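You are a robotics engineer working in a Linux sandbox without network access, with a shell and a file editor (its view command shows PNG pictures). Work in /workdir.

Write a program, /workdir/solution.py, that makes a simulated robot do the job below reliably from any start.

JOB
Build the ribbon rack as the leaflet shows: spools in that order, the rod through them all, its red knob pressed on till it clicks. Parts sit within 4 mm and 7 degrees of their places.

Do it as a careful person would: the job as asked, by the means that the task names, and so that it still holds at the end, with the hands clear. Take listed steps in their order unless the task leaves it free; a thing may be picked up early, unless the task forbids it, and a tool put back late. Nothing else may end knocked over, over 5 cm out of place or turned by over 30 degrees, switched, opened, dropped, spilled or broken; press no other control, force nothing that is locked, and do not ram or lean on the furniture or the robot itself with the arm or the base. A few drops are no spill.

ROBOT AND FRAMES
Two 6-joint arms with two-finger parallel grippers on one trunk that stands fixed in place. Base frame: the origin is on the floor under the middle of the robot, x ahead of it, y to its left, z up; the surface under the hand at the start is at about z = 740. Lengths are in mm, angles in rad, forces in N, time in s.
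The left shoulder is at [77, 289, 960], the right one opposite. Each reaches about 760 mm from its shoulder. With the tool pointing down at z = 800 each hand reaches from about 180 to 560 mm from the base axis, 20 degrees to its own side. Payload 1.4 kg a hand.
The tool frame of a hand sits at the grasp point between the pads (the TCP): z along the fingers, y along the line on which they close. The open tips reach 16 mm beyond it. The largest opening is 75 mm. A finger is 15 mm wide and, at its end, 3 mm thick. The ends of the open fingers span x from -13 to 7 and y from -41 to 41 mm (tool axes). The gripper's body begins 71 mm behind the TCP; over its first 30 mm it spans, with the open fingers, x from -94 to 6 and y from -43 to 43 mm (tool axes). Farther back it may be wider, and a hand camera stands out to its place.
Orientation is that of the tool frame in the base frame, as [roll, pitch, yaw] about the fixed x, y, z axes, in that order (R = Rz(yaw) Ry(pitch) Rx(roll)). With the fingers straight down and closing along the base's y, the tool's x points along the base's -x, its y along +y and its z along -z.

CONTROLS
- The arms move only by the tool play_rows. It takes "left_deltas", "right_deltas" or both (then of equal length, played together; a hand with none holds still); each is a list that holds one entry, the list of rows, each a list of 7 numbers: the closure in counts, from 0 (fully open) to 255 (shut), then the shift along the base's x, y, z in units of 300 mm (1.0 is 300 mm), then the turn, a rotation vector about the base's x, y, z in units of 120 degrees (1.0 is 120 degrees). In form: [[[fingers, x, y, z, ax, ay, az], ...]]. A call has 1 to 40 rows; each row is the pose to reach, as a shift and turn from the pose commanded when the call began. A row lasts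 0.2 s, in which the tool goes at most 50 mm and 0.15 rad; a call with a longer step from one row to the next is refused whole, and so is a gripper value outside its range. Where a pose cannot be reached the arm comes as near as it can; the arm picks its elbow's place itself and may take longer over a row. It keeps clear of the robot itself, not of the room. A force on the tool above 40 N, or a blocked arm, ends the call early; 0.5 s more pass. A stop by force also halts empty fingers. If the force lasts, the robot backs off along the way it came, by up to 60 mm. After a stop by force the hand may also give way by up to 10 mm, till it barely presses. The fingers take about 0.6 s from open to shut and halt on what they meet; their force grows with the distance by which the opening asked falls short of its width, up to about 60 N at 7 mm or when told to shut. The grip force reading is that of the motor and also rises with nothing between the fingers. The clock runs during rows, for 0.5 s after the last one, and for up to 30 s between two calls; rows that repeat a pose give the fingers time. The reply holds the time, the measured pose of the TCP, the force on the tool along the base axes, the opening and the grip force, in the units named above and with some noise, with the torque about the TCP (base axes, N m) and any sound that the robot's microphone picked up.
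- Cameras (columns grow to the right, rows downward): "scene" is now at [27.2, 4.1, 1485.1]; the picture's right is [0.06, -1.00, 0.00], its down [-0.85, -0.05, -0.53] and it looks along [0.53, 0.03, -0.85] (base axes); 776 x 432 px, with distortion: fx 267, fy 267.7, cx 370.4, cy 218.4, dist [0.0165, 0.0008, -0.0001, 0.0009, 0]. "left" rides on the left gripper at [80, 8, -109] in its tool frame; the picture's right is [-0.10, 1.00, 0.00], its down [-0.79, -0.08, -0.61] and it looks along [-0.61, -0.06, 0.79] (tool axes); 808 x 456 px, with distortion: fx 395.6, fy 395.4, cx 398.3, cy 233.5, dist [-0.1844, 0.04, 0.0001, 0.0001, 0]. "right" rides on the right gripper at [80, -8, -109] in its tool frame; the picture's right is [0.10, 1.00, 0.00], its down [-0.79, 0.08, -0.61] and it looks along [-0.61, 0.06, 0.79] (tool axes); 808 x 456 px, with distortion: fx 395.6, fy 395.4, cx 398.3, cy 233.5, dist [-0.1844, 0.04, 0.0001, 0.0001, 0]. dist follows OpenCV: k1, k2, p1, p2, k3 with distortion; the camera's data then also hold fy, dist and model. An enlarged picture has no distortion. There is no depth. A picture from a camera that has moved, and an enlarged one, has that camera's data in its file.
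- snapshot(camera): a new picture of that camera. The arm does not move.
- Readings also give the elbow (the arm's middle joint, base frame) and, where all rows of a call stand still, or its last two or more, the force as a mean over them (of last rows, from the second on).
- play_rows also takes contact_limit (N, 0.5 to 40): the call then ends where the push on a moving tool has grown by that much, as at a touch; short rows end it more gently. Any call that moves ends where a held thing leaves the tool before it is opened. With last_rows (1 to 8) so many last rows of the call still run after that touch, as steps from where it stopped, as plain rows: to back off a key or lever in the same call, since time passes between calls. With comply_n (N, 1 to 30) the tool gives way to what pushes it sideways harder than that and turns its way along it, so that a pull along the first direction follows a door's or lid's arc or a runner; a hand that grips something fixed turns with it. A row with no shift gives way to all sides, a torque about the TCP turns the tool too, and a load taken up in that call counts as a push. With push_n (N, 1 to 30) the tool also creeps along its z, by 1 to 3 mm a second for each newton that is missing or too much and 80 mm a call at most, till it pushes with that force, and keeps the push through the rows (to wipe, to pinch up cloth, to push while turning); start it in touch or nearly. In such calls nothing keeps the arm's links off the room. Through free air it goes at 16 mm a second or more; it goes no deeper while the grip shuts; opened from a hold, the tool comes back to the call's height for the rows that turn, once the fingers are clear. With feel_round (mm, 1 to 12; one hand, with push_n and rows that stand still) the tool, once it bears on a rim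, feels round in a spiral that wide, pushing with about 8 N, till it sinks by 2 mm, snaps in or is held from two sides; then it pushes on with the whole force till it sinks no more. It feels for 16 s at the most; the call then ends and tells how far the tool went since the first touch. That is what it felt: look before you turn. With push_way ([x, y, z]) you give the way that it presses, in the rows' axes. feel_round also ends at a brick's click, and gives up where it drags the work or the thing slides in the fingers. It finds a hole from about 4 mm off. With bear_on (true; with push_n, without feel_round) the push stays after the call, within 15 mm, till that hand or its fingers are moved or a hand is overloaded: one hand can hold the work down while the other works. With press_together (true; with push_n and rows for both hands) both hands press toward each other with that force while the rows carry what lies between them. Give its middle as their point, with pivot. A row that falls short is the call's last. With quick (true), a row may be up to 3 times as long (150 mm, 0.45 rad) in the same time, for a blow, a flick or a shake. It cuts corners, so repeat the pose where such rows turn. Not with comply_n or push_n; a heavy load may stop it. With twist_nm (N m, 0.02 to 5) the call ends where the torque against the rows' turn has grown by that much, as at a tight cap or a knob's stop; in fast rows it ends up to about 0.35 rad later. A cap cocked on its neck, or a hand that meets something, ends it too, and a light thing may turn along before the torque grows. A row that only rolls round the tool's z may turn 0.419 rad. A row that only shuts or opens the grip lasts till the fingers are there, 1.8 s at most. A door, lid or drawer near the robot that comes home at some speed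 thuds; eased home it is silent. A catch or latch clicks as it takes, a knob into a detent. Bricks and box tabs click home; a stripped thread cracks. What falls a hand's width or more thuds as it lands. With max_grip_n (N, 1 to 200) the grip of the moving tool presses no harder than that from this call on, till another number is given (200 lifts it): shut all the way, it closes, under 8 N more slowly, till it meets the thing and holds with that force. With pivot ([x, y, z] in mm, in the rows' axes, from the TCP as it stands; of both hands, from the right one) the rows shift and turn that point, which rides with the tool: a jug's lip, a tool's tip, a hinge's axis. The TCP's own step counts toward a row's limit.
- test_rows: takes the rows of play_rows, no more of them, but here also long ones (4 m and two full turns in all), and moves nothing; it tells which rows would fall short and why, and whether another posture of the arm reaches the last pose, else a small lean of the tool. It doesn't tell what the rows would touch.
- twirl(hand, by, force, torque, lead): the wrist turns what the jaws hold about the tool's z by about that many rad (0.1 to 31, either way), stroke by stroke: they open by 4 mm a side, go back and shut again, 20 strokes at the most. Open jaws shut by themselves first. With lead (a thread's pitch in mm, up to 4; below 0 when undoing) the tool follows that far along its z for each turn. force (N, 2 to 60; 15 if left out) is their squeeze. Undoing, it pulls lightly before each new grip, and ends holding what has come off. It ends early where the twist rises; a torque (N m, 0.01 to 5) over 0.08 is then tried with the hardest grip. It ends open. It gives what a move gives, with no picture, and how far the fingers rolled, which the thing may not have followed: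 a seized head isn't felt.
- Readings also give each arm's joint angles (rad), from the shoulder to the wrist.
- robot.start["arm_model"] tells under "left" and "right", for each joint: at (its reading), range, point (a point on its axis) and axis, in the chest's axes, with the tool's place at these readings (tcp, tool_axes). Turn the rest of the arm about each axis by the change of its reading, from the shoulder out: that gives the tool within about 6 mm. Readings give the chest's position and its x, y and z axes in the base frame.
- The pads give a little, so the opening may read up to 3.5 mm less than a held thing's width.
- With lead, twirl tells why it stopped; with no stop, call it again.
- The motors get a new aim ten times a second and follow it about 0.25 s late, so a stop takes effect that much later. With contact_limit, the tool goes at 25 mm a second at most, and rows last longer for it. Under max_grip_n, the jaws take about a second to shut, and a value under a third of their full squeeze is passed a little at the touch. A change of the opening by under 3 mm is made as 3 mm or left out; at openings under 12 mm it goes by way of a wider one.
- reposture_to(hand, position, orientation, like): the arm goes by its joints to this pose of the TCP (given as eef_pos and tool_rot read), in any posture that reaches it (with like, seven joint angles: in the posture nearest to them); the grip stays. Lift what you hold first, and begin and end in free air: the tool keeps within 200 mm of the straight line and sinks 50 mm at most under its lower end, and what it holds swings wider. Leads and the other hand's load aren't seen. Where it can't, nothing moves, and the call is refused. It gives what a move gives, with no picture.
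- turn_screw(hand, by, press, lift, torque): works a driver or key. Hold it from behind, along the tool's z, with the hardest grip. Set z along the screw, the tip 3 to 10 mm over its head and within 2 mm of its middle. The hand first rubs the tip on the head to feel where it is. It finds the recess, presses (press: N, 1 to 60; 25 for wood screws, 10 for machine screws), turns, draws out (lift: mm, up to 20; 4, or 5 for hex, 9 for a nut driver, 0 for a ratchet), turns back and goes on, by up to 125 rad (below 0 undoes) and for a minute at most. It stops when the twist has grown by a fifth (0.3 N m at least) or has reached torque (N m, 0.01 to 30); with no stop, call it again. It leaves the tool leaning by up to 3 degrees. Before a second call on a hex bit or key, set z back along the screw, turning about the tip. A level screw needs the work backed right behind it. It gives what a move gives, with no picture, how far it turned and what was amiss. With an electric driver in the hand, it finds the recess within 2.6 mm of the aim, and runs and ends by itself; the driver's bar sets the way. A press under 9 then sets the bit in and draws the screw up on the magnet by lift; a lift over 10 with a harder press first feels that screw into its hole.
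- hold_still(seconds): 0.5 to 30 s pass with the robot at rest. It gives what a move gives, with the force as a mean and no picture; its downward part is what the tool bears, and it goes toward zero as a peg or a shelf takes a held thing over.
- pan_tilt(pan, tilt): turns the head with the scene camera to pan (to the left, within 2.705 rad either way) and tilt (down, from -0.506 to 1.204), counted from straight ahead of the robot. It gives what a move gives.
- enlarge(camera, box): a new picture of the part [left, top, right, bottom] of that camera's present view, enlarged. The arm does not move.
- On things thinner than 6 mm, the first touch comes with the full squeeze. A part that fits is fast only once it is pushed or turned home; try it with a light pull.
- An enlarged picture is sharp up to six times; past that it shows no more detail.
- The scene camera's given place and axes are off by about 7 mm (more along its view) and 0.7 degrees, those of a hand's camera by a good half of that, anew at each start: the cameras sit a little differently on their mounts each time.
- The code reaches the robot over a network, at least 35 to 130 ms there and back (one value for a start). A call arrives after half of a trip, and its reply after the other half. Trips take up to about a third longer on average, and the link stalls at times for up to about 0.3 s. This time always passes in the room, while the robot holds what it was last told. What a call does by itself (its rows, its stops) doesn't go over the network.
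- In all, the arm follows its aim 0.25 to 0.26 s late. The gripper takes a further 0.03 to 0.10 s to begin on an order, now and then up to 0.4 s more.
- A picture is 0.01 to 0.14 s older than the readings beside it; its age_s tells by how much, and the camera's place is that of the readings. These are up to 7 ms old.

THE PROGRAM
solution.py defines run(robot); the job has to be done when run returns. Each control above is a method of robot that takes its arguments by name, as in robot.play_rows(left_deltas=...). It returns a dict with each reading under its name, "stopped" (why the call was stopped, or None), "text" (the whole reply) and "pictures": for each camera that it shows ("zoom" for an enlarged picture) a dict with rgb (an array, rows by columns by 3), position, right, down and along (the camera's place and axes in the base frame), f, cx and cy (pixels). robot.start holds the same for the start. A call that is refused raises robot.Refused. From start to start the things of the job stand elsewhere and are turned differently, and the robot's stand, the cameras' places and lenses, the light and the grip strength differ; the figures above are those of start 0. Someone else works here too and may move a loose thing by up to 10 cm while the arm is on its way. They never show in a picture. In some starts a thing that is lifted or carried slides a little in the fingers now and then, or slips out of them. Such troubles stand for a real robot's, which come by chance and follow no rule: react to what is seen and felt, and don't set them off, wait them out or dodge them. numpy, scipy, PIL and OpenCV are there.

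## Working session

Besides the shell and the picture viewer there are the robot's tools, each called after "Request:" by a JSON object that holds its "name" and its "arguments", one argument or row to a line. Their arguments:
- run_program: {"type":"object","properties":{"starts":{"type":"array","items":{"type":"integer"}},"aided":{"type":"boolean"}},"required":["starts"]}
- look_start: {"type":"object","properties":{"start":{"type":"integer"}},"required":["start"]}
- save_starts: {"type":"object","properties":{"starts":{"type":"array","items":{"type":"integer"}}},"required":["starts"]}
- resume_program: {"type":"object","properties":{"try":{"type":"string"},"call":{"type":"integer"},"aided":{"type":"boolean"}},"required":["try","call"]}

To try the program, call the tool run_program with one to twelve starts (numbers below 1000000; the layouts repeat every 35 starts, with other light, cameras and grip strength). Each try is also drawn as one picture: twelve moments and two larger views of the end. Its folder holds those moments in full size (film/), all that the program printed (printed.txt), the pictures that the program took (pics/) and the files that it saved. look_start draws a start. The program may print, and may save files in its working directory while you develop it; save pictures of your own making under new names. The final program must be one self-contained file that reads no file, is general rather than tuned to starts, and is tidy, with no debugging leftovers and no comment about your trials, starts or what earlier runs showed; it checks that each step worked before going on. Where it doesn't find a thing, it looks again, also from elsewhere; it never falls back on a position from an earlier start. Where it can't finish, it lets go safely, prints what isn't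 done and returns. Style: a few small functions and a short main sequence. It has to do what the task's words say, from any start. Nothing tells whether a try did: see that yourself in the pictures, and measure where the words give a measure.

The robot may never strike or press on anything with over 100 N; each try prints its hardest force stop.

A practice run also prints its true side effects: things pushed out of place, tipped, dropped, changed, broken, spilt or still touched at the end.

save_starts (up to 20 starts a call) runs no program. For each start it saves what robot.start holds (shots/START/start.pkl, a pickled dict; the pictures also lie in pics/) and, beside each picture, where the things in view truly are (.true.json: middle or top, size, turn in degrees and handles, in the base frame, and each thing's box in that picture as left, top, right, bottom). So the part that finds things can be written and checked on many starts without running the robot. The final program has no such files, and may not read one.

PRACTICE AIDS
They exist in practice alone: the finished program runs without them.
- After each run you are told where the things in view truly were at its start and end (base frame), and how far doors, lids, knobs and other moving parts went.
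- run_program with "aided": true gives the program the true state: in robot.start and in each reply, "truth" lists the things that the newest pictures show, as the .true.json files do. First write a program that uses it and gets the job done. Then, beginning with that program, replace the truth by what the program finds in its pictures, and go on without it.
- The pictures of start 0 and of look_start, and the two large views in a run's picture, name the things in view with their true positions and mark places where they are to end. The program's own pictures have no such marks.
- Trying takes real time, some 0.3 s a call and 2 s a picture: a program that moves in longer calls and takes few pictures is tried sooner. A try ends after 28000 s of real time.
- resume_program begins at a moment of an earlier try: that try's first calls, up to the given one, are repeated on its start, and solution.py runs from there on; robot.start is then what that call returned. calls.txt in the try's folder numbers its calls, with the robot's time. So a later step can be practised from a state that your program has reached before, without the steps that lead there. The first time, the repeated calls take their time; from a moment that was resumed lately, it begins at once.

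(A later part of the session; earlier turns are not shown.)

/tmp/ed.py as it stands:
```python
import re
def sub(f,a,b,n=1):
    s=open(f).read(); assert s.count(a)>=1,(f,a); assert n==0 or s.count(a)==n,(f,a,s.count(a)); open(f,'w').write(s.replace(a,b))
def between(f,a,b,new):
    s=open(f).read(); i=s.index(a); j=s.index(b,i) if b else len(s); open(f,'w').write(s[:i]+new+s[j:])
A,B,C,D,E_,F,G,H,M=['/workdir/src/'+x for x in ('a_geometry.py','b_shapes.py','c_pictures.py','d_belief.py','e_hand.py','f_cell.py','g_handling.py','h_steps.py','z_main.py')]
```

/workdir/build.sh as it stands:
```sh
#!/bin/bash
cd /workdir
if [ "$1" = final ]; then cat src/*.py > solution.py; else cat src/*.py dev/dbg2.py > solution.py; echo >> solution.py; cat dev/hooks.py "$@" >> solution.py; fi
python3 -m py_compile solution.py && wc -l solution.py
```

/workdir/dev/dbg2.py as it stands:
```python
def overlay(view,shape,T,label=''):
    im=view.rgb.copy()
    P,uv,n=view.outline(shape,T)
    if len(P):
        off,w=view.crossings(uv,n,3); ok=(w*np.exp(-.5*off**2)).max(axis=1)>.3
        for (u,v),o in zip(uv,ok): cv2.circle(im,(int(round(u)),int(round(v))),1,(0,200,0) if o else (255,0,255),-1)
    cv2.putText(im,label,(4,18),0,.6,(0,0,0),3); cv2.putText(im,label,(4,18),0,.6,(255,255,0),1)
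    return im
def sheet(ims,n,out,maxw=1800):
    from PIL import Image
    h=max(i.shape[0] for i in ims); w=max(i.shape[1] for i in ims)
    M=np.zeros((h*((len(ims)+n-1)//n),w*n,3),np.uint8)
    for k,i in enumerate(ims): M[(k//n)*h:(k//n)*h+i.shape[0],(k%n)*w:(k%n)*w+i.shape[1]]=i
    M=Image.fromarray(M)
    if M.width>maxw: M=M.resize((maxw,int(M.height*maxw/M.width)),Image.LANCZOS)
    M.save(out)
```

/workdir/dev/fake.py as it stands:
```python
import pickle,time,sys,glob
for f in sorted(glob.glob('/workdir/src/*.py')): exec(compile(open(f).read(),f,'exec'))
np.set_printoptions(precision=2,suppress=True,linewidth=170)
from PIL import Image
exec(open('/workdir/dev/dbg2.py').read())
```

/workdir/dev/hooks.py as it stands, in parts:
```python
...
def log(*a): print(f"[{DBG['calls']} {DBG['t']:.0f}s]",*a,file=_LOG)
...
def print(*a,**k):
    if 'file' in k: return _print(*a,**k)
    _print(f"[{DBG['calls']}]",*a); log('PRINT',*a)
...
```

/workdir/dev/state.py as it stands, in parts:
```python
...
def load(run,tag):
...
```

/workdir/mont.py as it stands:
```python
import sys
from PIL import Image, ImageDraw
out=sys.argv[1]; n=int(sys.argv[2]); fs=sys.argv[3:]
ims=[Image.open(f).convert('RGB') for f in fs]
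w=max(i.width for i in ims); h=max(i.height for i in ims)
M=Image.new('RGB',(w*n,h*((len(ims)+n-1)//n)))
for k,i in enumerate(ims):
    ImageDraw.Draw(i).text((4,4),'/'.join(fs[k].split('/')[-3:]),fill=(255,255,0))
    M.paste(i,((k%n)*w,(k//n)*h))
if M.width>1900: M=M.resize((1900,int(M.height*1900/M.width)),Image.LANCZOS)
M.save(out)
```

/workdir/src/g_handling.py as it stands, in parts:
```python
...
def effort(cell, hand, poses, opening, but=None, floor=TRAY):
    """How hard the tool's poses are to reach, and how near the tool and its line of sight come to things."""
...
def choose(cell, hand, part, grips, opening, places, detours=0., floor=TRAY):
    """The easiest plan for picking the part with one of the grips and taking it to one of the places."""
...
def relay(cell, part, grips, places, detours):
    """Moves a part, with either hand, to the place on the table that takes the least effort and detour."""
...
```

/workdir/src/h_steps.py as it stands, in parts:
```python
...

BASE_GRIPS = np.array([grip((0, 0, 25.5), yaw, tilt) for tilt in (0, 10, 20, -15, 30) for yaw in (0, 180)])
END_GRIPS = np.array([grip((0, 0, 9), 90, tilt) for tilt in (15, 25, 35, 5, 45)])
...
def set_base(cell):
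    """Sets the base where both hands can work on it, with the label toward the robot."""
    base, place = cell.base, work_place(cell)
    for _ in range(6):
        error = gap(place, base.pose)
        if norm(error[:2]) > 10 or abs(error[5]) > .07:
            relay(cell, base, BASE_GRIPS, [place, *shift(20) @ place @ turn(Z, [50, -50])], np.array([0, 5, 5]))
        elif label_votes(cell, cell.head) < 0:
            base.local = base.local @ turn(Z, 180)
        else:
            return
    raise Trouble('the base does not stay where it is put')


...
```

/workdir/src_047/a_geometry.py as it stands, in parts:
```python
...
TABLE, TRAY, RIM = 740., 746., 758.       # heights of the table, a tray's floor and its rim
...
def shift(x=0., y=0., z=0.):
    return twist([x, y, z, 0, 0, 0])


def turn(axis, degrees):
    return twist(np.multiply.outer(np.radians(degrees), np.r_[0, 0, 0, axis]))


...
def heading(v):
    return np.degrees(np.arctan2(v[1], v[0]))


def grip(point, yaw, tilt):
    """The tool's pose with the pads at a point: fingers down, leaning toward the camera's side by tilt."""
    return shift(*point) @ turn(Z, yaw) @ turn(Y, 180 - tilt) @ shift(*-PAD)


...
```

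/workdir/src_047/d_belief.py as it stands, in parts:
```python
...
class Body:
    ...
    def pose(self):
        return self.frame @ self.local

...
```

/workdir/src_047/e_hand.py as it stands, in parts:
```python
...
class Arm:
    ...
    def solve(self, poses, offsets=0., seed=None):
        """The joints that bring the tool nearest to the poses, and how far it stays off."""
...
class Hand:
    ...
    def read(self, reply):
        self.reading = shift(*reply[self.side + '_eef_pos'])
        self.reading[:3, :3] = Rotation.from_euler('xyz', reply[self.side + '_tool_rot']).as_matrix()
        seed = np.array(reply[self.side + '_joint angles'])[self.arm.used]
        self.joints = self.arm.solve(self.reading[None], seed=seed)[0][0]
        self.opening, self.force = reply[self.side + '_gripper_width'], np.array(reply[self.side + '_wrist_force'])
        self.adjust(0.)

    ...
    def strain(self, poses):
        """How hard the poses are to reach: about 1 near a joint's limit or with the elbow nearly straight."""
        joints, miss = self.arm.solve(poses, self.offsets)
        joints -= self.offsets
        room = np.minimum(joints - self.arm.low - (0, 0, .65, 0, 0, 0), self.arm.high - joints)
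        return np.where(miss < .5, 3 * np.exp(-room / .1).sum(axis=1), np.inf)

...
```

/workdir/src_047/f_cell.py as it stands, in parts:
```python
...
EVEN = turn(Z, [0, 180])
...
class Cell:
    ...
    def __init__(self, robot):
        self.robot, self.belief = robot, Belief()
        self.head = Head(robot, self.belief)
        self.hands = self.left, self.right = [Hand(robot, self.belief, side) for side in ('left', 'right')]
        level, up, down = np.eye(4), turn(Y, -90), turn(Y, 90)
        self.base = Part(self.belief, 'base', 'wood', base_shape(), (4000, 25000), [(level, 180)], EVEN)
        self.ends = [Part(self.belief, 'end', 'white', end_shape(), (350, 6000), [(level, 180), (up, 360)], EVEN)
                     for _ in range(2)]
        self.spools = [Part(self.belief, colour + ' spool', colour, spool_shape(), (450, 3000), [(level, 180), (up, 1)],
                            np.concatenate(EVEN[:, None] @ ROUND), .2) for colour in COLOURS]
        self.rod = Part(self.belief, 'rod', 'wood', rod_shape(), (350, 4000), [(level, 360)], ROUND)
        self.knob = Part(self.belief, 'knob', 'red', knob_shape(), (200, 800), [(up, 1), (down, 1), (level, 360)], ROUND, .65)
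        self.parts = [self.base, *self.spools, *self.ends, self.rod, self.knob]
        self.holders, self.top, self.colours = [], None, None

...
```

```bash
cd /workdir && cut -c1-170 runs/052_start60/log.txt | head -70; echo ------; sed -n '/fit_end 1/,$p' runs/052_start66/log.txt | cut -c1-170 | head -50
```

```text
[0 0s] >> get_ready
[8 6s]  look 1 head base ok 0.73 0.73 [ 20.3  -1.6 -12.2  -0.6   0.7  -2.4] chi 4
[9 6s]      tint red 0.53
[9 6s]  look 2 head red spool ok 0.73 0.73 [10.6  1.  -2.4  0.4 -0.   4.1] chi 1
[10 6s]      tint yellow 0.4
[10 6s]  look 3 head yellow spool ok 0.76 0.76 [11.4 -0.1 -5.9  0.4 -0.1  4. ] chi 1
[11 6s]      tint teal 0.53
[11 6s]  look 4 head teal spool ok 0.74 0.74 [12.6  1.8 -6.   0.4 -0.  -9.7] chi 2
[12 6s]      tint purple 0.54
[12 6s]  look 5 head purple spool ok 0.74 0.74 [ 7.9  1.9 -2.7  0.4 -0.1  4.1] chi 1
[13 6s]  look 6 head end FAIL 0.27 0.26 [ 39.3 -10.5  -1.1  -5.3   0.1   4.3] chi 5
[14 6s]  look 7 head end ok 0.68 0.68 [ -1.1 -44.4   2.1   0.7   2.8 -15.9] chi 6
[15 6s]  look 8 head end ok 0.69 0.69 [-3.7 16.4  1.1  1.2  2.3  3.9] chi 1
[16 6s]  look 9 head end FAIL 0.27 0.27 [ 42.1 -12.7  -1.5   1.8  -1.2   8.4] chi 3
[17 6s]  look 10 head end ok 0.67 0.66 [-4.7 14.8  3.1  1.4  3.7 -6.1] chi 3
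[18 6s]  look 11 head end FAIL 0.03 0.03 [ 41.3 -13.4   0.6   1.3  -1.   -3.7] chi 2
[19 6s]  look 12 head end FAIL 0.05 0.05 [-14.9 131.1  -0.    2.7   0.5   2.9] chi 20
[20 6s]  look 13 head rod FAIL 0.31 0.30 [12.  13.6  8.  -4.5  0.5 -2.2] chi 5
[21 6s]  look 14 head rod FAIL 0.31 0.28 [-39.2  27.1   0.8   0.7  -0.   -2.5] chi 3
[22 6s]  look 15 head rod FAIL 0.45 0.36 [-48.2 -45.5  -0.1   0.    0.1   2.7] chi 5
[23 6s]  look 16 head rod FAIL 0.25 0.19 [-14.5 -40.   -3.7  -2.    0.2  -1.4] chi 3
[24 6s]  look 17 head rod ok 0.80 0.80 [ 14.6 -10.5  -0.5  -0.1  -0.    0.4] chi 0
[25 6s]      tint red 1.0
[25 6s]  look 18 head knob ok 0.78 0.64 [17.6 -3.4 -3.   0.7  0.2  0. ] chi 1
[25 6s] >> study_base
[26 6s]   = label_votes -0.064
[28 24s]  look 19 right base ok 0.77 0.38 [-3.5  2.4  1.8  1.2  0.6 -2.3] chi 1
[29 24s]   = label_votes -0.048
[31 28s]  look 20 right base ok 0.77 0.42 [-1.3  2.   0.1  0.1  0.1  0.3] chi 2
[32 28s]   = label_votes -0.042
[34 32s]  look 21 right base ok 0.75 0.32 [ 1.8 -1.8 -0.  -0.  -0.1 -0.2] chi 2
[35 32s]   = label_votes -0.061
[38 42s]  look 22 left base ok 0.75 0.42 [-5.2 -6.   3.8 -2.2  1.2  1.9] chi 1
[39 42s]   = label_votes -0.042
[41 44s]  look 23 left base ok 0.79 0.45 [-1.4 -2.4  0.3 -0.2  0.2 -0.2] chi 2
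[42 44s]   = label_votes -0.037
[44 48s]  look 24 left base ok 0.76 0.39 [ 1.3  2.9 -1.   0.3 -0.1  0.2] chi 2
[45 48s]   = label_votes -0.056
[46 54s] >> set_base
[47 54s]   = work_place (array([395.6, -60. , 742. ]), -90)
[47 54s] >> relay base   
[47 54s]   = choose ('left', 'base', inf, 'z', array([ -0.,   0., -10.]), 'yaw', 92, 'to', array([395.6, -60. , 742. ]), array([  0., -10.,   0.]))
[47 54s]   = choose ('left', 'base', inf, 'z', array([ -0.,   0., -10.]), 'yaw', 92, 'to', array([395.6, -60. , 742. ]), array([  0., -10.,   0.]))
[47 54s]   = choose ('right', 'base', inf, 'z', array([ -0.,   0., -10.]), 'yaw', 92, 'to', array([395.6, -60. , 742. ]), array([  0., -10.,   0.]))
[47 54s]   = choose ('right', 'base', inf, 'z', array([ -0.,   0., -10.]), 'yaw', 92, 'to', array([395.6, -60. , 742. ]), array([  0., -10.,   0.]))
[47 54s] >> empty_hands
[47 54s] >> get_clear
[48 57s]    call {'contact_limit': 40} F [[0.2, -0.2, 0.0]]
[49 58s]    call {'contact_limit': 40} F [[-1.3, 0.6, -0.5]]
[49 58s] PRINT Trouble: the base is out of reach.
[49 58s] >> get_clear
[50 58s]    call {'contact_limit': 40} F [[-0.1, -0.3, 0.8]]
[51 60s]    call {'contact_limit': 40} F [[-0.7, 1.2, -1.2]]
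[53 60s]  look 25 head base ok 0.73 0.73 [11.3 -0.7  0.2 -0.   0.1 -2.5] chi 0
[54 60s]      tint red 0.54
[54 60s]  look 26 head red spool ok 0.72 0.72 [-7.3 -9.7 -2.1  0.5 -0.   4. ] chi 1
[55 60s]      tint yellow 0.4
[55 60s]  look 27 head yellow spool ok 0.76 0.76 [ -3.6 -13.4  -5.6   0.4  -0.    3.9] chi 2
[56 60s]      tint teal 0.52
[56 60s]  look 28 head teal spool ok 0.73 0.73 [ -4.7 -12.   -5.9   0.4  -0.    3.8] chi 2
[57 60s]      tint purple 0.54
[57 60s]  look 29 head purple spool ok 0.74 0.74 [ -5.6 -10.2  -1.7   0.5  -0.    4.1] chi 0
[58 60s]  look 30 head end ok 0.70 0.70 [-16.5  13.4   0.9   1.3   2.1   3.9] chi 1
[59 60s]  look 31 head end ok 0.66 0.66 [-11.7   8.6  -3.7  -1.5  -4.5   3.9] chi 3
[60 60s]  look 32 head end FAIL 0.28 0.28 [ 25.2 -15.1  -2.3  -1.4  -1.5   3.3] chi 2
[61 60s]  look 33 head end FAIL 0.39 0.35 [43.1 21.   1.1  2.8  4.5  2.6] chi 6
[62 60s]  look 34 head end ok 0.64 0.64 [ 7.2 -4.  -4.2 -1.6 -4.4  4. ] chi 3
[63 60s]  look 35 head end ok 0.69 0.39 [-1.7  0.8  2.1 -0.   0.7 -0.1] chi 0
[64 60s]  look 36 head rod ok 0.80 0.80 [  4.3 -11.6  -0.4   0.1   0.    0.5] chi 0
[65 60s]      tint red 1.0
------
[96 127s] >> fit_end 1
[96 127s]   = choose ('right', 'end', 2.81, 'z', array([ 4., -0., -9.]), 'yaw', 9, 'to', array([419.8,  51.5, 788.1]), array([ 3., -9.,  0.]))
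[96 127s] >> fetch right end  36
[100 134s]  look 37 right end FAIL 0.25 0.24 [ 0.1 -0.8 -5.3  0.3 -0.9 -0.7] chi 1
[100 134s] PRINT Trouble: the end is not where it was expected.
[100 134s] >> get_clear
[101 136s]    call {'contact_limit': 40} F [[-0.4, -0.1, -1.2]]
[102 137s]    call {'contact_limit': 40} F [[-0.4, -0.4, 0.5]]
[105 141s]  look 38 head base ok 0.72 0.72 [ 6.6  0.1  0.2  0.  -0.   2.9] chi 0
[106 141s]      tint red 0.47
[106 141s]  look 39 head red spool ok 0.73 0.72 [ -3.8 -12.7  -5.8   0.3   0.   -0.3] chi 1
[107 141s]      tint yellow 0.41
[107 141s]  look 40 head yellow spool ok 0.77 0.77 [ -1.2 -16.8  -5.9   0.4   0.   -0.3] chi 2
[108 141s]      tint teal 0.44
[108 141s]  look 41 head teal spool ok 0.77 0.77 [ -2.7 -15.6  -6.7   0.3   0.   -0.3] chi 2
[109 141s]      tint purple 0.44
[109 141s]  look 42 head purple spool ok 0.76 0.75 [ -2.8 -13.4  -5.2   0.4   0.   -0.3] chi 1
[110 141s]  look 43 head end ok 0.79 0.79 [-10.5   4.1   0.1  -0.   -0.7  -2.1] chi 0
[111 141s]  look 44 head end ok 0.65 0.64 [-10.8   5.3  -0.9  -0.4  -3.4  -2.2] chi 2
[112 141s]  look 45 head end FAIL 0.30 0.28 [ 14.7 -11.1   2.   -1.2   2.9   6.4] chi 2
[113 141s]  look 46 head end ok 0.57 0.54 [21.9 30.1 -0.3  0.  -0.1 -1. ] chi 2
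[114 141s]  look 47 head end FAIL 0.34 0.33 [-8.5 -5.1 -0.3  1.1 -0.9 -2.2] chi 0
[115 141s]  look 48 head end ok 0.72 0.68 [29.   2.9 -2.8 -0.   0.1 -0.1] chi 1
[116 141s]  look 49 head rod ok 0.74 0.53 [  2.2 -11.    1.7  -0.1  -0.   -0.6] chi 0
[117 141s]      tint red 0.97
[117 141s]  look 50 head knob ok 0.74 0.61 [ 6.  -2.7 -2.7  0.3  0.2 -0. ] chi 0
[117 141s] >> fit_end 1
[117 141s]   = choose ('right', 'end', 2.83, 'z', array([ 4., -0., -9.]), 'yaw', 9, 'to', array([420. ,  51.6, 788. ]), array([ 3., -9., -0.]))
[117 141s] >> fetch right end  36
[121 156s]  look 51 right end FAIL 0.25 0.23 [ 3.2 -1.  -3.7  1.  -2.  -0.5] chi 2
[121 156s] PRINT Trouble: the end is not where it was expected.
[121 156s] >> get_clear
[122 158s]    call {'contact_limit': 40} F [[-0.9, -0.7, -1.0]]
[123 159s]    call {'contact_limit': 40} F [[-2.2, -1.3, 0.6]]
[126 163s]  look 52 head base ok 0.72 0.72 [ 6.7 -0.1  0.2  0.  -0.  -1.3] chi 0
[127 163s]      tint red 0.47
[127 163s]  look 53 head red spool ok 0.72 0.71 [ -3.7 -12.6  -5.7   0.3   0.   -0.3] chi 1
[128 163s]      tint yellow 0.41
[128 163s]  look 54 head yellow spool ok 0.78 0.77 [ -0.8 -16.8  -5.8   0.4   0.   -0.3] chi 2
[129 163s]      tint teal 0.44
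[129 163s]  look 55 head teal spool ok 0.77 0.77 [ -3.1 -15.9  -6.4   0.3   0.   -0.3] chi 2
[130 163s]      tint purple 0.44
[130 163s]  look 56 head purple spool ok 0.76 0.76 [ -3.  -13.6  -4.8   0.4   0.   -0.2] chi 1
[131 163s]  look 57 head end ok 0.78 0.78 [-10.    4.    0.4   0.1  -1.   -2.2] chi 0
[132 163s]  look 58 head end ok 0.65 0.64 [-10.1   5.   -1.7  -0.3  -3.5  -2.1] chi 2
[133 163s]  look 59 head end FAIL 0.30 0.30 [ 14.4 -11.    5.2  -0.5   5.    3.8] chi 4
[134 163s]  look 60 head end ok 0.57 0.52 [21.6 27.2 -0.3  0.2 -0.  -1.1] chi 1
[135 163s]  look 61 head end FAIL 0.35 0.34 [-16.1  -6.   -0.4   0.2  -3.1  -2.5] chi 1
[136 163s]  look 62 head end ok 0.75 0.75 [11.4  1.3 -1.8 -0.1  0.1  0.1] chi 0
[137 163s]  look 63 head rod ok 0.74 0.54 [  2.6 -11.5   1.3  -0.2  -0.   -0.7] chi 0
```

```bash
cd /workdir && sed -n 1,40p runs/052_start66/log.txt | cut -c1-150; python3 mont.py /tmp/m.png 3 runs/052_start66/looks/0{37,43,44,46,48,51}.jpg runs/052_start66/overview*.png | tail -1
```

```text
[0 0s] >> get_ready
[9 7s]  look 1 head base ok 0.77 0.77 [ 7.3 -0.6  7.   0.1 -0.2 -1.2] chi 1
[10 7s]      tint red 0.47
[10 7s]  look 2 head red spool ok 0.73 0.73 [-11.9 -18.1  -6.1   0.   -0.   -0.1] chi 2
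[11 7s]      tint yellow 0.41
[11 7s]  look 3 head yellow spool ok 0.78 0.77 [ -7.2 -21.2  -6.8   0.2  -0.   -0.1] chi 2
[12 7s]      tint teal 0.44
[12 7s]  look 4 head teal spool ok 0.77 0.77 [-10.9 -19.4  -6.5   0.2   0.   -0.1] chi 2
[13 7s]      tint purple 0.43
[13 7s]  look 5 head purple spool ok 0.77 0.76 [ -8.5 -14.3  -5.4   0.3   0.   -0.1] chi 1
[14 7s]  look 6 head end ok 0.79 0.79 [-18.6   7.7   0.7  -0.1  -0.5  -2. ] chi 1
[15 7s]  look 7 head end ok 0.65 0.65 [-17.7   9.2  -1.6  -0.5  -2.6  -1.9] chi 1
[16 7s]  look 8 head end FAIL 0.30 0.29 [ 8.5 -6.3  0.7 -2.4  3.1 -2.5] chi 2
[17 7s]  look 9 head end ok 0.57 0.55 [23.4 31.5 -0.5  0.1 -0.1 -0.9] chi 2
[18 7s]  look 10 head end ok 0.71 0.65 [-15.7 -26.6  -2.3  -5.8  -0.6   8. ] chi 6
[19 7s]  look 11 head rod ok 0.73 0.73 [-2.  -6.5  1.8 -0.4 -0.  -0.5] chi 0
[20 7s]      tint red 0.99
[20 7s]  look 12 head knob ok 0.76 0.63 [ 0.5  3.1 -2.9  0.4  0.1  0. ] chi 0
[20 7s] >> study_base
[20 7s]   = label_votes 0.0
[22 21s]  look 13 right base ok 0.80 0.41 [ 1.9 13.6 21.2  3.1 -2.6  1.5] chi 7
[23 21s]   = label_votes -0.058
[25 24s]  look 14 right base ok 0.79 0.21 [ 3.1  0.4  1.3  0.2 -0.2 -0.1] chi 3
[26 24s]   = label_votes -0.066
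[28 28s]  look 15 right base ok 0.79 0.13 [-2.7 -0.6 -0.7 -0.2  0.3  0.2] chi 2
[29 28s]   = label_votes -0.041
[32 38s]  look 16 left base ok 0.76 0.43 [17.5 -8.4  8.6 -2.  -1.6  2.9] chi 2
[33 38s]   = label_votes 0.006
[35 41s]  look 17 left base ok 0.75 0.22 [-0.4 -3.   0.4 -0.3 -0.  -0.2] chi 3
[36 41s]   = label_votes -0.029
[38 45s]  look 18 left base ok 0.73 0.44 [ 0.8  5.5 -1.6  0.5  0.1  0.7] chi 6
[38 45s]   = label_votes 0.0
[39 50s] >> set_base
[40 50s]   = work_place (array([400., 108., 742.]), -70)
[40 50s] >> relay base   
[40 50s]   = choose ('left', 'base', 8.06, 'z', array([ 3., -1., -9.]), 'yaw', -9, 'to', array([420., 108., 742.]), array([-5., -9.,  0.]))
[40 50s]   = choose ('left', 'base', 10.98, 'z', array([ 3., -1., -9.]), 'yaw', -9, 'to', array([420., 108., 742.]), array([-5., -9.,  0.]))
[40 50s]   = choose ('right', 'base', inf, 'z', array([ -0.,   0., -10.]), 'yaw', 171, 'to', array([400., 108., 742.]), array([ 3., -9.,  0.]))
[40 50s]   = choose ('right', 'base', inf, 'z', array([ -0.,   0., -10.]), 'yaw', 171, 'to', array([400., 108., 742.]), array([ 3., -9.,  0.]))
[40 50s] >> fetch left base  75
```

View /tmp/m.png

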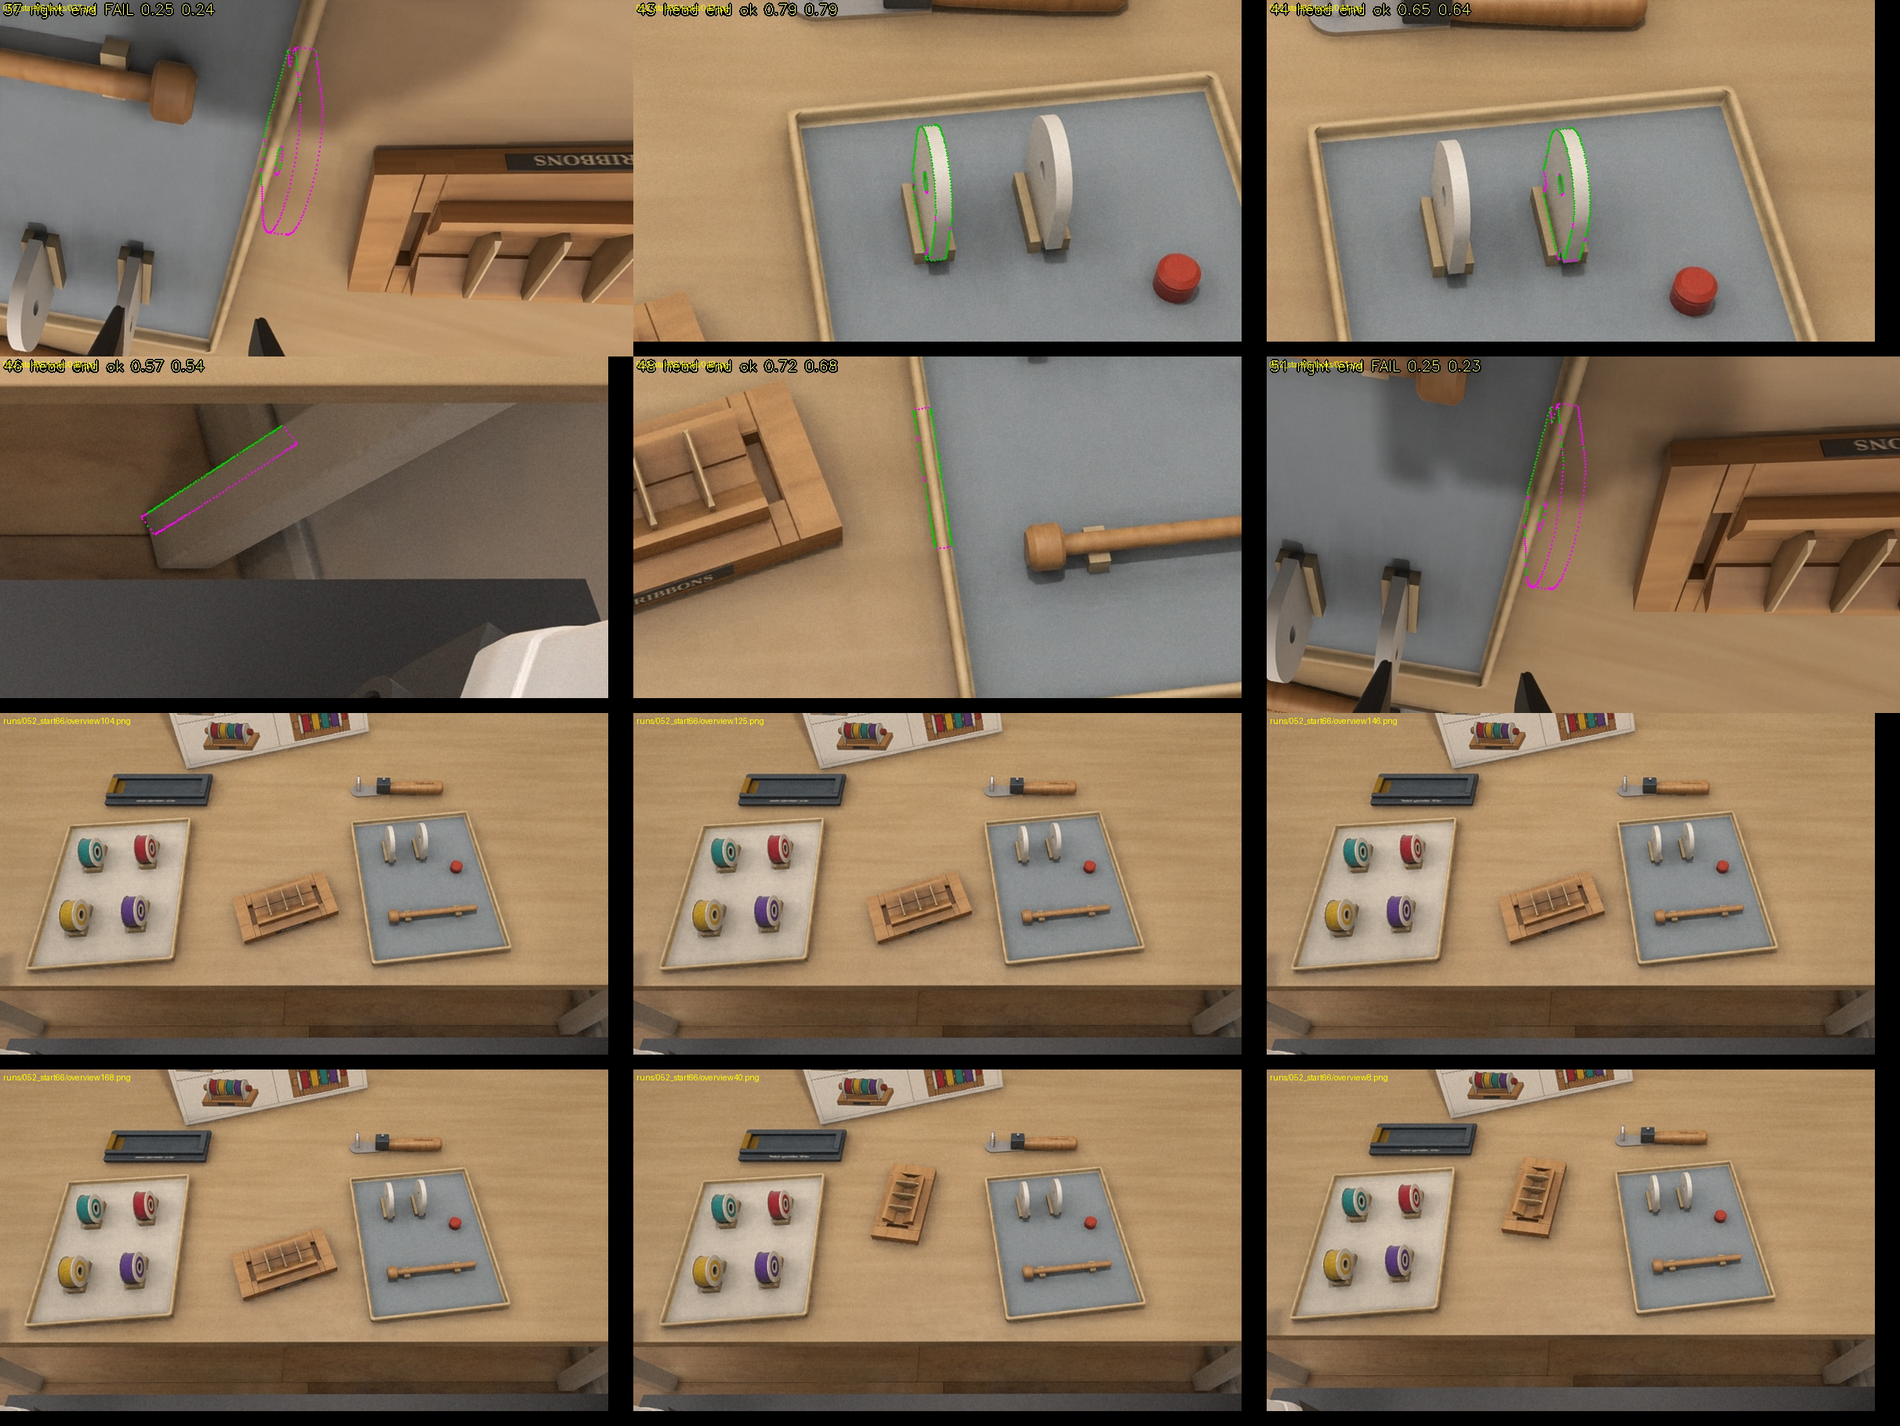

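```bash
cd /workdir && cat dev/state.py; cat /tmp/t2.py; python3 mont.py /tmp/m.png 2 runs/052_start60/overview4*.png runs/052_start60/looks/019.jpg | tail -1
```

```text
exec(open('/workdir/dev/fake.py').read())
def load(run,tag):
    S=pickle.load(open(sorted(glob.glob(f'/workdir/runs/{run}/states/*_{tag}.pkl'))[0],'rb'))
    class R: pass
    r=R(); r.start=dict(S['start']); r.start['pictures']={k:dict(p,rgb=np.zeros(p['rgb'],np.uint8)) for k,p in S['start']['pictures'].items()}
    s=Cell(r); m=s.belief.members; s.belief.P=S['P']; vars(s).update(S['extra'])
    for x,(v,p,l) in zip(m,S['members']):
        vars(x).update(v); x.parent=None if p is None else m[p]
        if isinstance(x,Hand): x.load=None if l is None else m[l]; x.adjust(0.)
    s.spools=[m[i] for i in S['spools']]; s.holders=[(m[i].shape,T) for i,T in S['holders']]
    return s
exec(open('/workdir/dev/state.py').read())
def show(p,part): 
    T=part.pose@p.turn@p.grip
    return f"{p.effort:.1f}/{heading(-T[:2,0]):.0f}/{np.degrees(np.arcsin(-T[2,0])):.0f}"
for run in sorted(glob.glob('/workdir/runs/043_*')+glob.glob('/workdir/runs/038_*')):
    run=run.split('/')[-1]; out=[]
    try:
        for side in (1,-1):
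            c=load(run,f'fit_end{side}'); end=max((e for e in c.ends if e.parent is None),key=lambda e:e.centre[1])
            out.append(show(choose(c,c.right,end,END_GRIPS,36,[c.base.pose@end_place(side)]),end))
        def low(c):
            c.holders=[(s,shift(z=TRAY+22-apply(T,s.corners)[:,2].max())@T) for s,T in c.holders]
        for k in range(4):
            c=load(run,f'fit_spool{k}'); low(c); out.append(show(choose(c,c.left,c.spools[k],SPOOL_GRIPS,75,[c.base.pose@spool_place(k)]),c.spools[k]))
        c=load(run,'fit_rod'); low(c); out.append(show(choose(c,c.right,c.rod,SHAFT_GRIPS,36,[shift(340,-50,900)@turn(Z,-90)]),c.rod))
        c=load(run,'fit_knob'); low(c); out.append(show(choose(c,c.right,c.knob,KNOB_GRIPS,45,[c.base.pose@rod_place(TIP+22)]),c.knob))
    except IndexError: pass
    print(run,' '.join(f'{o:12s}' for o in out))
```

View /tmp/m.png

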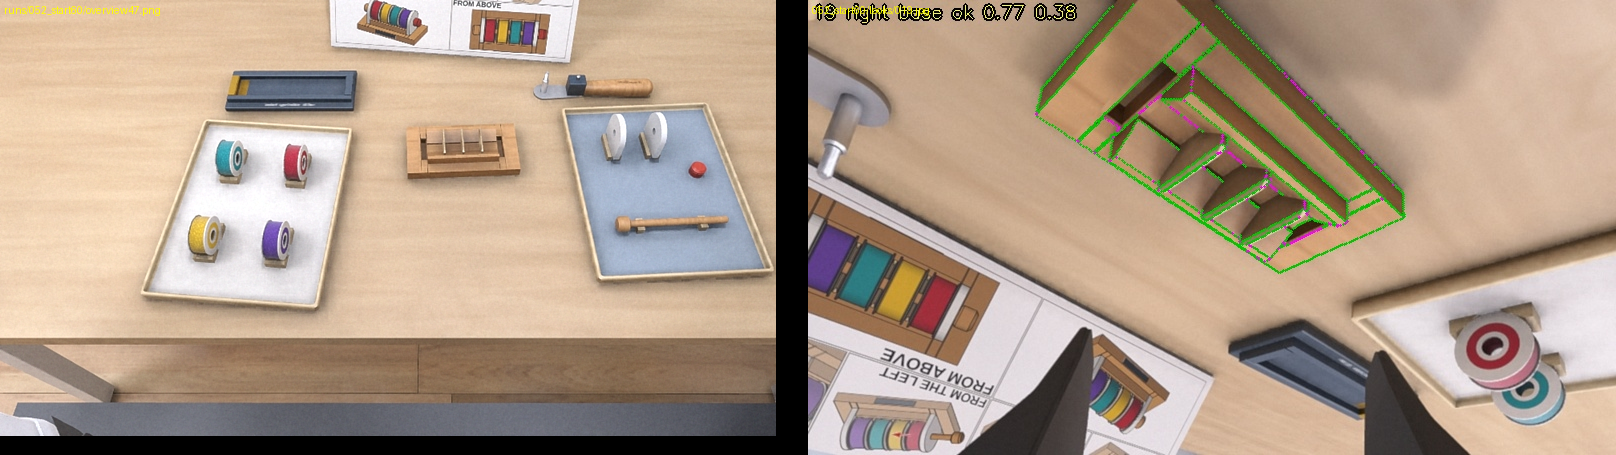

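```bash
cd /workdir && cat dev/fake.py | head -20; cat > /tmp/t3.py <<'EOF'
exec(open('/workdir/dev/state.py').read())
np.set_printoptions(precision=1,suppress=True,linewidth=170)
c=load('052_start60','set_base')
place=shift(395.6,-60,742)@turn(Z,-90)
places=[place,*shift(20)@place@turn(Z,[50,-50])]
for h in c.hands:
    print(h.side,np.degrees(h.offsets))
    picks=c.base.pose@BASE_GRIPS
    print('pick',effort(c,h,picks,75,c.base,TABLE),h.strain(picks),h.strain(shift(z=60)@picks),h.arm.solve(picks,h.offsets)[1])
    for p in places: print('drop',effort(c,h,p@BASE_GRIPS,75,c.base,TABLE))
EOF
python3 /tmp/t3.py; grep -h "choose.*base" runs/0*_start25/log.txt | cut -c1-170
```

```text
import pickle,time,sys,glob
for f in sorted(glob.glob('/workdir/src/*.py')): exec(compile(open(f).read(),f,'exec'))
np.set_printoptions(precision=2,suppress=True,linewidth=170)
from PIL import Image
exec(open('/workdir/dev/dbg2.py').read())
left [ 0.2  0.4 -0.3  0.2  1.3 -2.6]
pick [inf inf inf inf inf inf inf inf inf inf] [inf inf inf inf inf inf inf inf inf inf] [inf inf inf inf inf inf inf inf inf inf] [41.5 63.6 57.4 46.5 73.9 30.2 20.1 89.8 90.6 14.8]
drop [inf inf 0.5 inf 0.1 inf inf inf 0.2 inf]
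drop [inf inf 1.9 inf 0.1 inf inf inf 0.1 inf]
drop [ 2.   5.   2.9  2.6  6.4  2.   2.1 62.1 30.7  2.2]
right [ 0.1  0.3 -0.3  0.4 -0.  -2.6]
pick [inf inf inf inf inf inf inf inf inf inf] [  inf   inf   inf   inf   inf   inf   inf  23.1 173.2   inf] [inf inf inf inf inf inf inf inf inf inf] [34.1 11.3 21.6 22.5 10.1 35.3 54.3  0.   0.  49.9]
drop [inf 0.1 inf 0.1 inf 0.1 6.1 0.5 inf 0.1]
drop [0.1 0.3 0.1 0.5 0.1 1.1 0.3 0.2 0.2 2.9]
drop [inf 0.2 inf 0.1 inf 0.1 inf inf inf 0.1]
```

```bash
cd /workdir && cat > /tmp/e1.py <<'EOF'
exec(open('/tmp/ed.py').read())
sub(H,"BASE_GRIPS = np.array([grip((0, 0, 25.5), yaw, tilt) for tilt in (0, 10, 20, -15, 30) for yaw in (0, 180)])",
"""BASE_GRIPS = np.array([grip((0, 0, z), yaw, tilt) for tilt in (0, 10, 20, -15, 30)
                       for yaw, z in ((0, 25.5), (180, 25.5), (90, 29.5), (270, 29.5))])""")
sub(H,"""            relay(cell, base, BASE_GRIPS, [place, *shift(20) @ place @ turn(Z, [50, -50])], np.array([0, 5, 5]))
""","""            stages = shift(20) @ place @ turn(Z, [45, -45, 90, -90, 180])
            relay(cell, base, BASE_GRIPS, [place, *stages], np.array([0, 5, 5, 7, 7, 15]))
""")
EOF
python3 /tmp/e1.py; cat > /tmp/t3.py <<'EOF'
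exec(open('/workdir/dev/state.py').read())
import re
np.set_printoptions(precision=1,suppress=True,linewidth=170)
seen={}
for f in sorted(glob.glob('/workdir/runs/*/states/*_set_base.pkl'),reverse=True):
    run=f.split('/')[3]; n=int(run.split('start')[1])%35
    if n in seen: continue
    m=re.search(r'work_place \(array\(\[(.*)\]\), (-?\d+)',open(f'/workdir/runs/{run}/log.txt').read())
    if m: seen[n]=run,m
for n in sorted(seen):
    run,m=seen[n]
    try: c=load(run,'set_base')
    except Exception as e: print(run,repr(e)); continue
    place=shift(*eval(m.group(1)))@turn(Z,int(m.group(2)))
    places=[place,*shift(20)@place@turn(Z,[45,-45,90,-90,180])]; det=np.array([0,5,5,7,7,15])
    out=f'{n} {c.base.pose[:2,3]} {heading(c.base.pose[:2,0]):.0f}'
    for k in range(4):
        p=min((choose(c,h,c.base,BASE_GRIPS,75,places,det,TABLE) for h in c.hands),key=lambda p:p.effort)
        T=c.base.pose@p.grip;U=p.place@p.grip
        out+=f' | {p.hand.side[0]} {p.effort:.1f} {"div" if p.grip[2,3]>36 or abs(p.grip[0,1])>.5 else "rail"} t{np.degrees(np.arcsin(-T[2,0])):.0f} {heading(-T[:2,0]):.0f}>{heading(-U[:2,0]):.0f}'
        c.base.local=p.place
        if p.place is place: break
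    print(out,flush=True)
EOF
python3 /tmp/t3.py
```

```text
0 [447. -29.] -150 | r 0.5 div t-0 -60>-0
1 [437.1 119.7] -41 | l 0.3 rail t-0 -41>-70
2 [559.6 -55.4] -157 | r 1.2 rail t30 23>100
4 [449.7 105. ] 8 | l 0.5 rail t10 8>-80
5 [556.5  24.6] 60 | l 8.4 div t30 -30>-80 | l 0.8 rail t20 10>-80
6 [482.4 144.4] 160 | l 0.4 div t-0 -110>20
7 [487.7  62.3] 65 | l 1.1 rail t10 65>-80
8 [508.3  41.8] 142 | l 6.3 rail t20 -38>55 | r 0.6 rail t10 55>100
9 [430.6  91.8] -8 | l 0.3 rail t-0 -8>-70
10 [453.7  30.8] 63 | l 0.7 rail t0 63>-80
11 [463.   34.5] -166 | l 0.7 div t10 -76>10
12 [508.3 -54.1] 51 | r 2.9 div t0 141>10
13 [394.8   0.7] 36 | l 0.5 rail t10 36>-80
14 [417.4 160.1] 144 | l 0.5 div t-0 -126>20
15 [576.1  19. ] 26 | l 19.6 div t30 -64>-80 | l 0.7 rail t20 10>-80
16 [536.8  15.3] 148 | l 6.9 rail t30 -32>55 | l 0.6 rail t10 -125>-80
17 [483.9  53.7] -96 | l 0.7 rail t20 -96>-70
18 [440.9  89.1] -76 | l 0.4 rail t-0 -76>-70
19 [449.2 -67.8] -147 | r 0.4 div t-0 -57>-0
20 [458.5 133. ] -37 | l 0.4 div t0 53>20
21 [528.1  34. ] 33 | l 2.2 rail t30 33>-80
22 [444.1 -72. ] -164 | r 0.5 rail t10 16>90
23 [411.9  67.7] 134 | l 0.5 div t-0 -136>20
24 [366.4  11.5] 153 | l 0.6 div t10 -117>10
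25 [564.1 -38.9] 92 | r 7.6 div t30 2>135 | r 0.4 div t0 -45>-0
26 [526.7 128.8] -29 | l 0.7 rail t20 -29>-70
27 [489.5  19.8] 60 | l 6.0 div t20 -30>-125 | r 0.5 div t10 55>10
28 [404.8  89.6] -7 | l 0.3 rail t0 -7>-70
29 [448.8  -8.5] -171 | r 0.7 rail t10 9>90
30 [543.4 120.3] 161 | l 6.2 rail t20 -19>55 | l 0.8 div t20 -35>10
31 [529.9 142.9] 171 | l 1.2 div t20 -99>20
32 [386.3  51.5] 107 | r 4.2 rail t-0 -73>100
33 [424.4 181.7] -167 | l 0.4 div t-0 -77>20
34 [454.1  60.3] 125 | l 1.4 div t0 -145>20
```

```bash
cd /workdir && python3 - <<'EOF'
exec(open('/tmp/ed.py').read())
sub(F,"[(level, 180), (up, 360)], EVEN)","[(level, 180), (up, 360)], EVEN, .01)")
EOF
./build.sh
```

```text
1570 solution.py
```

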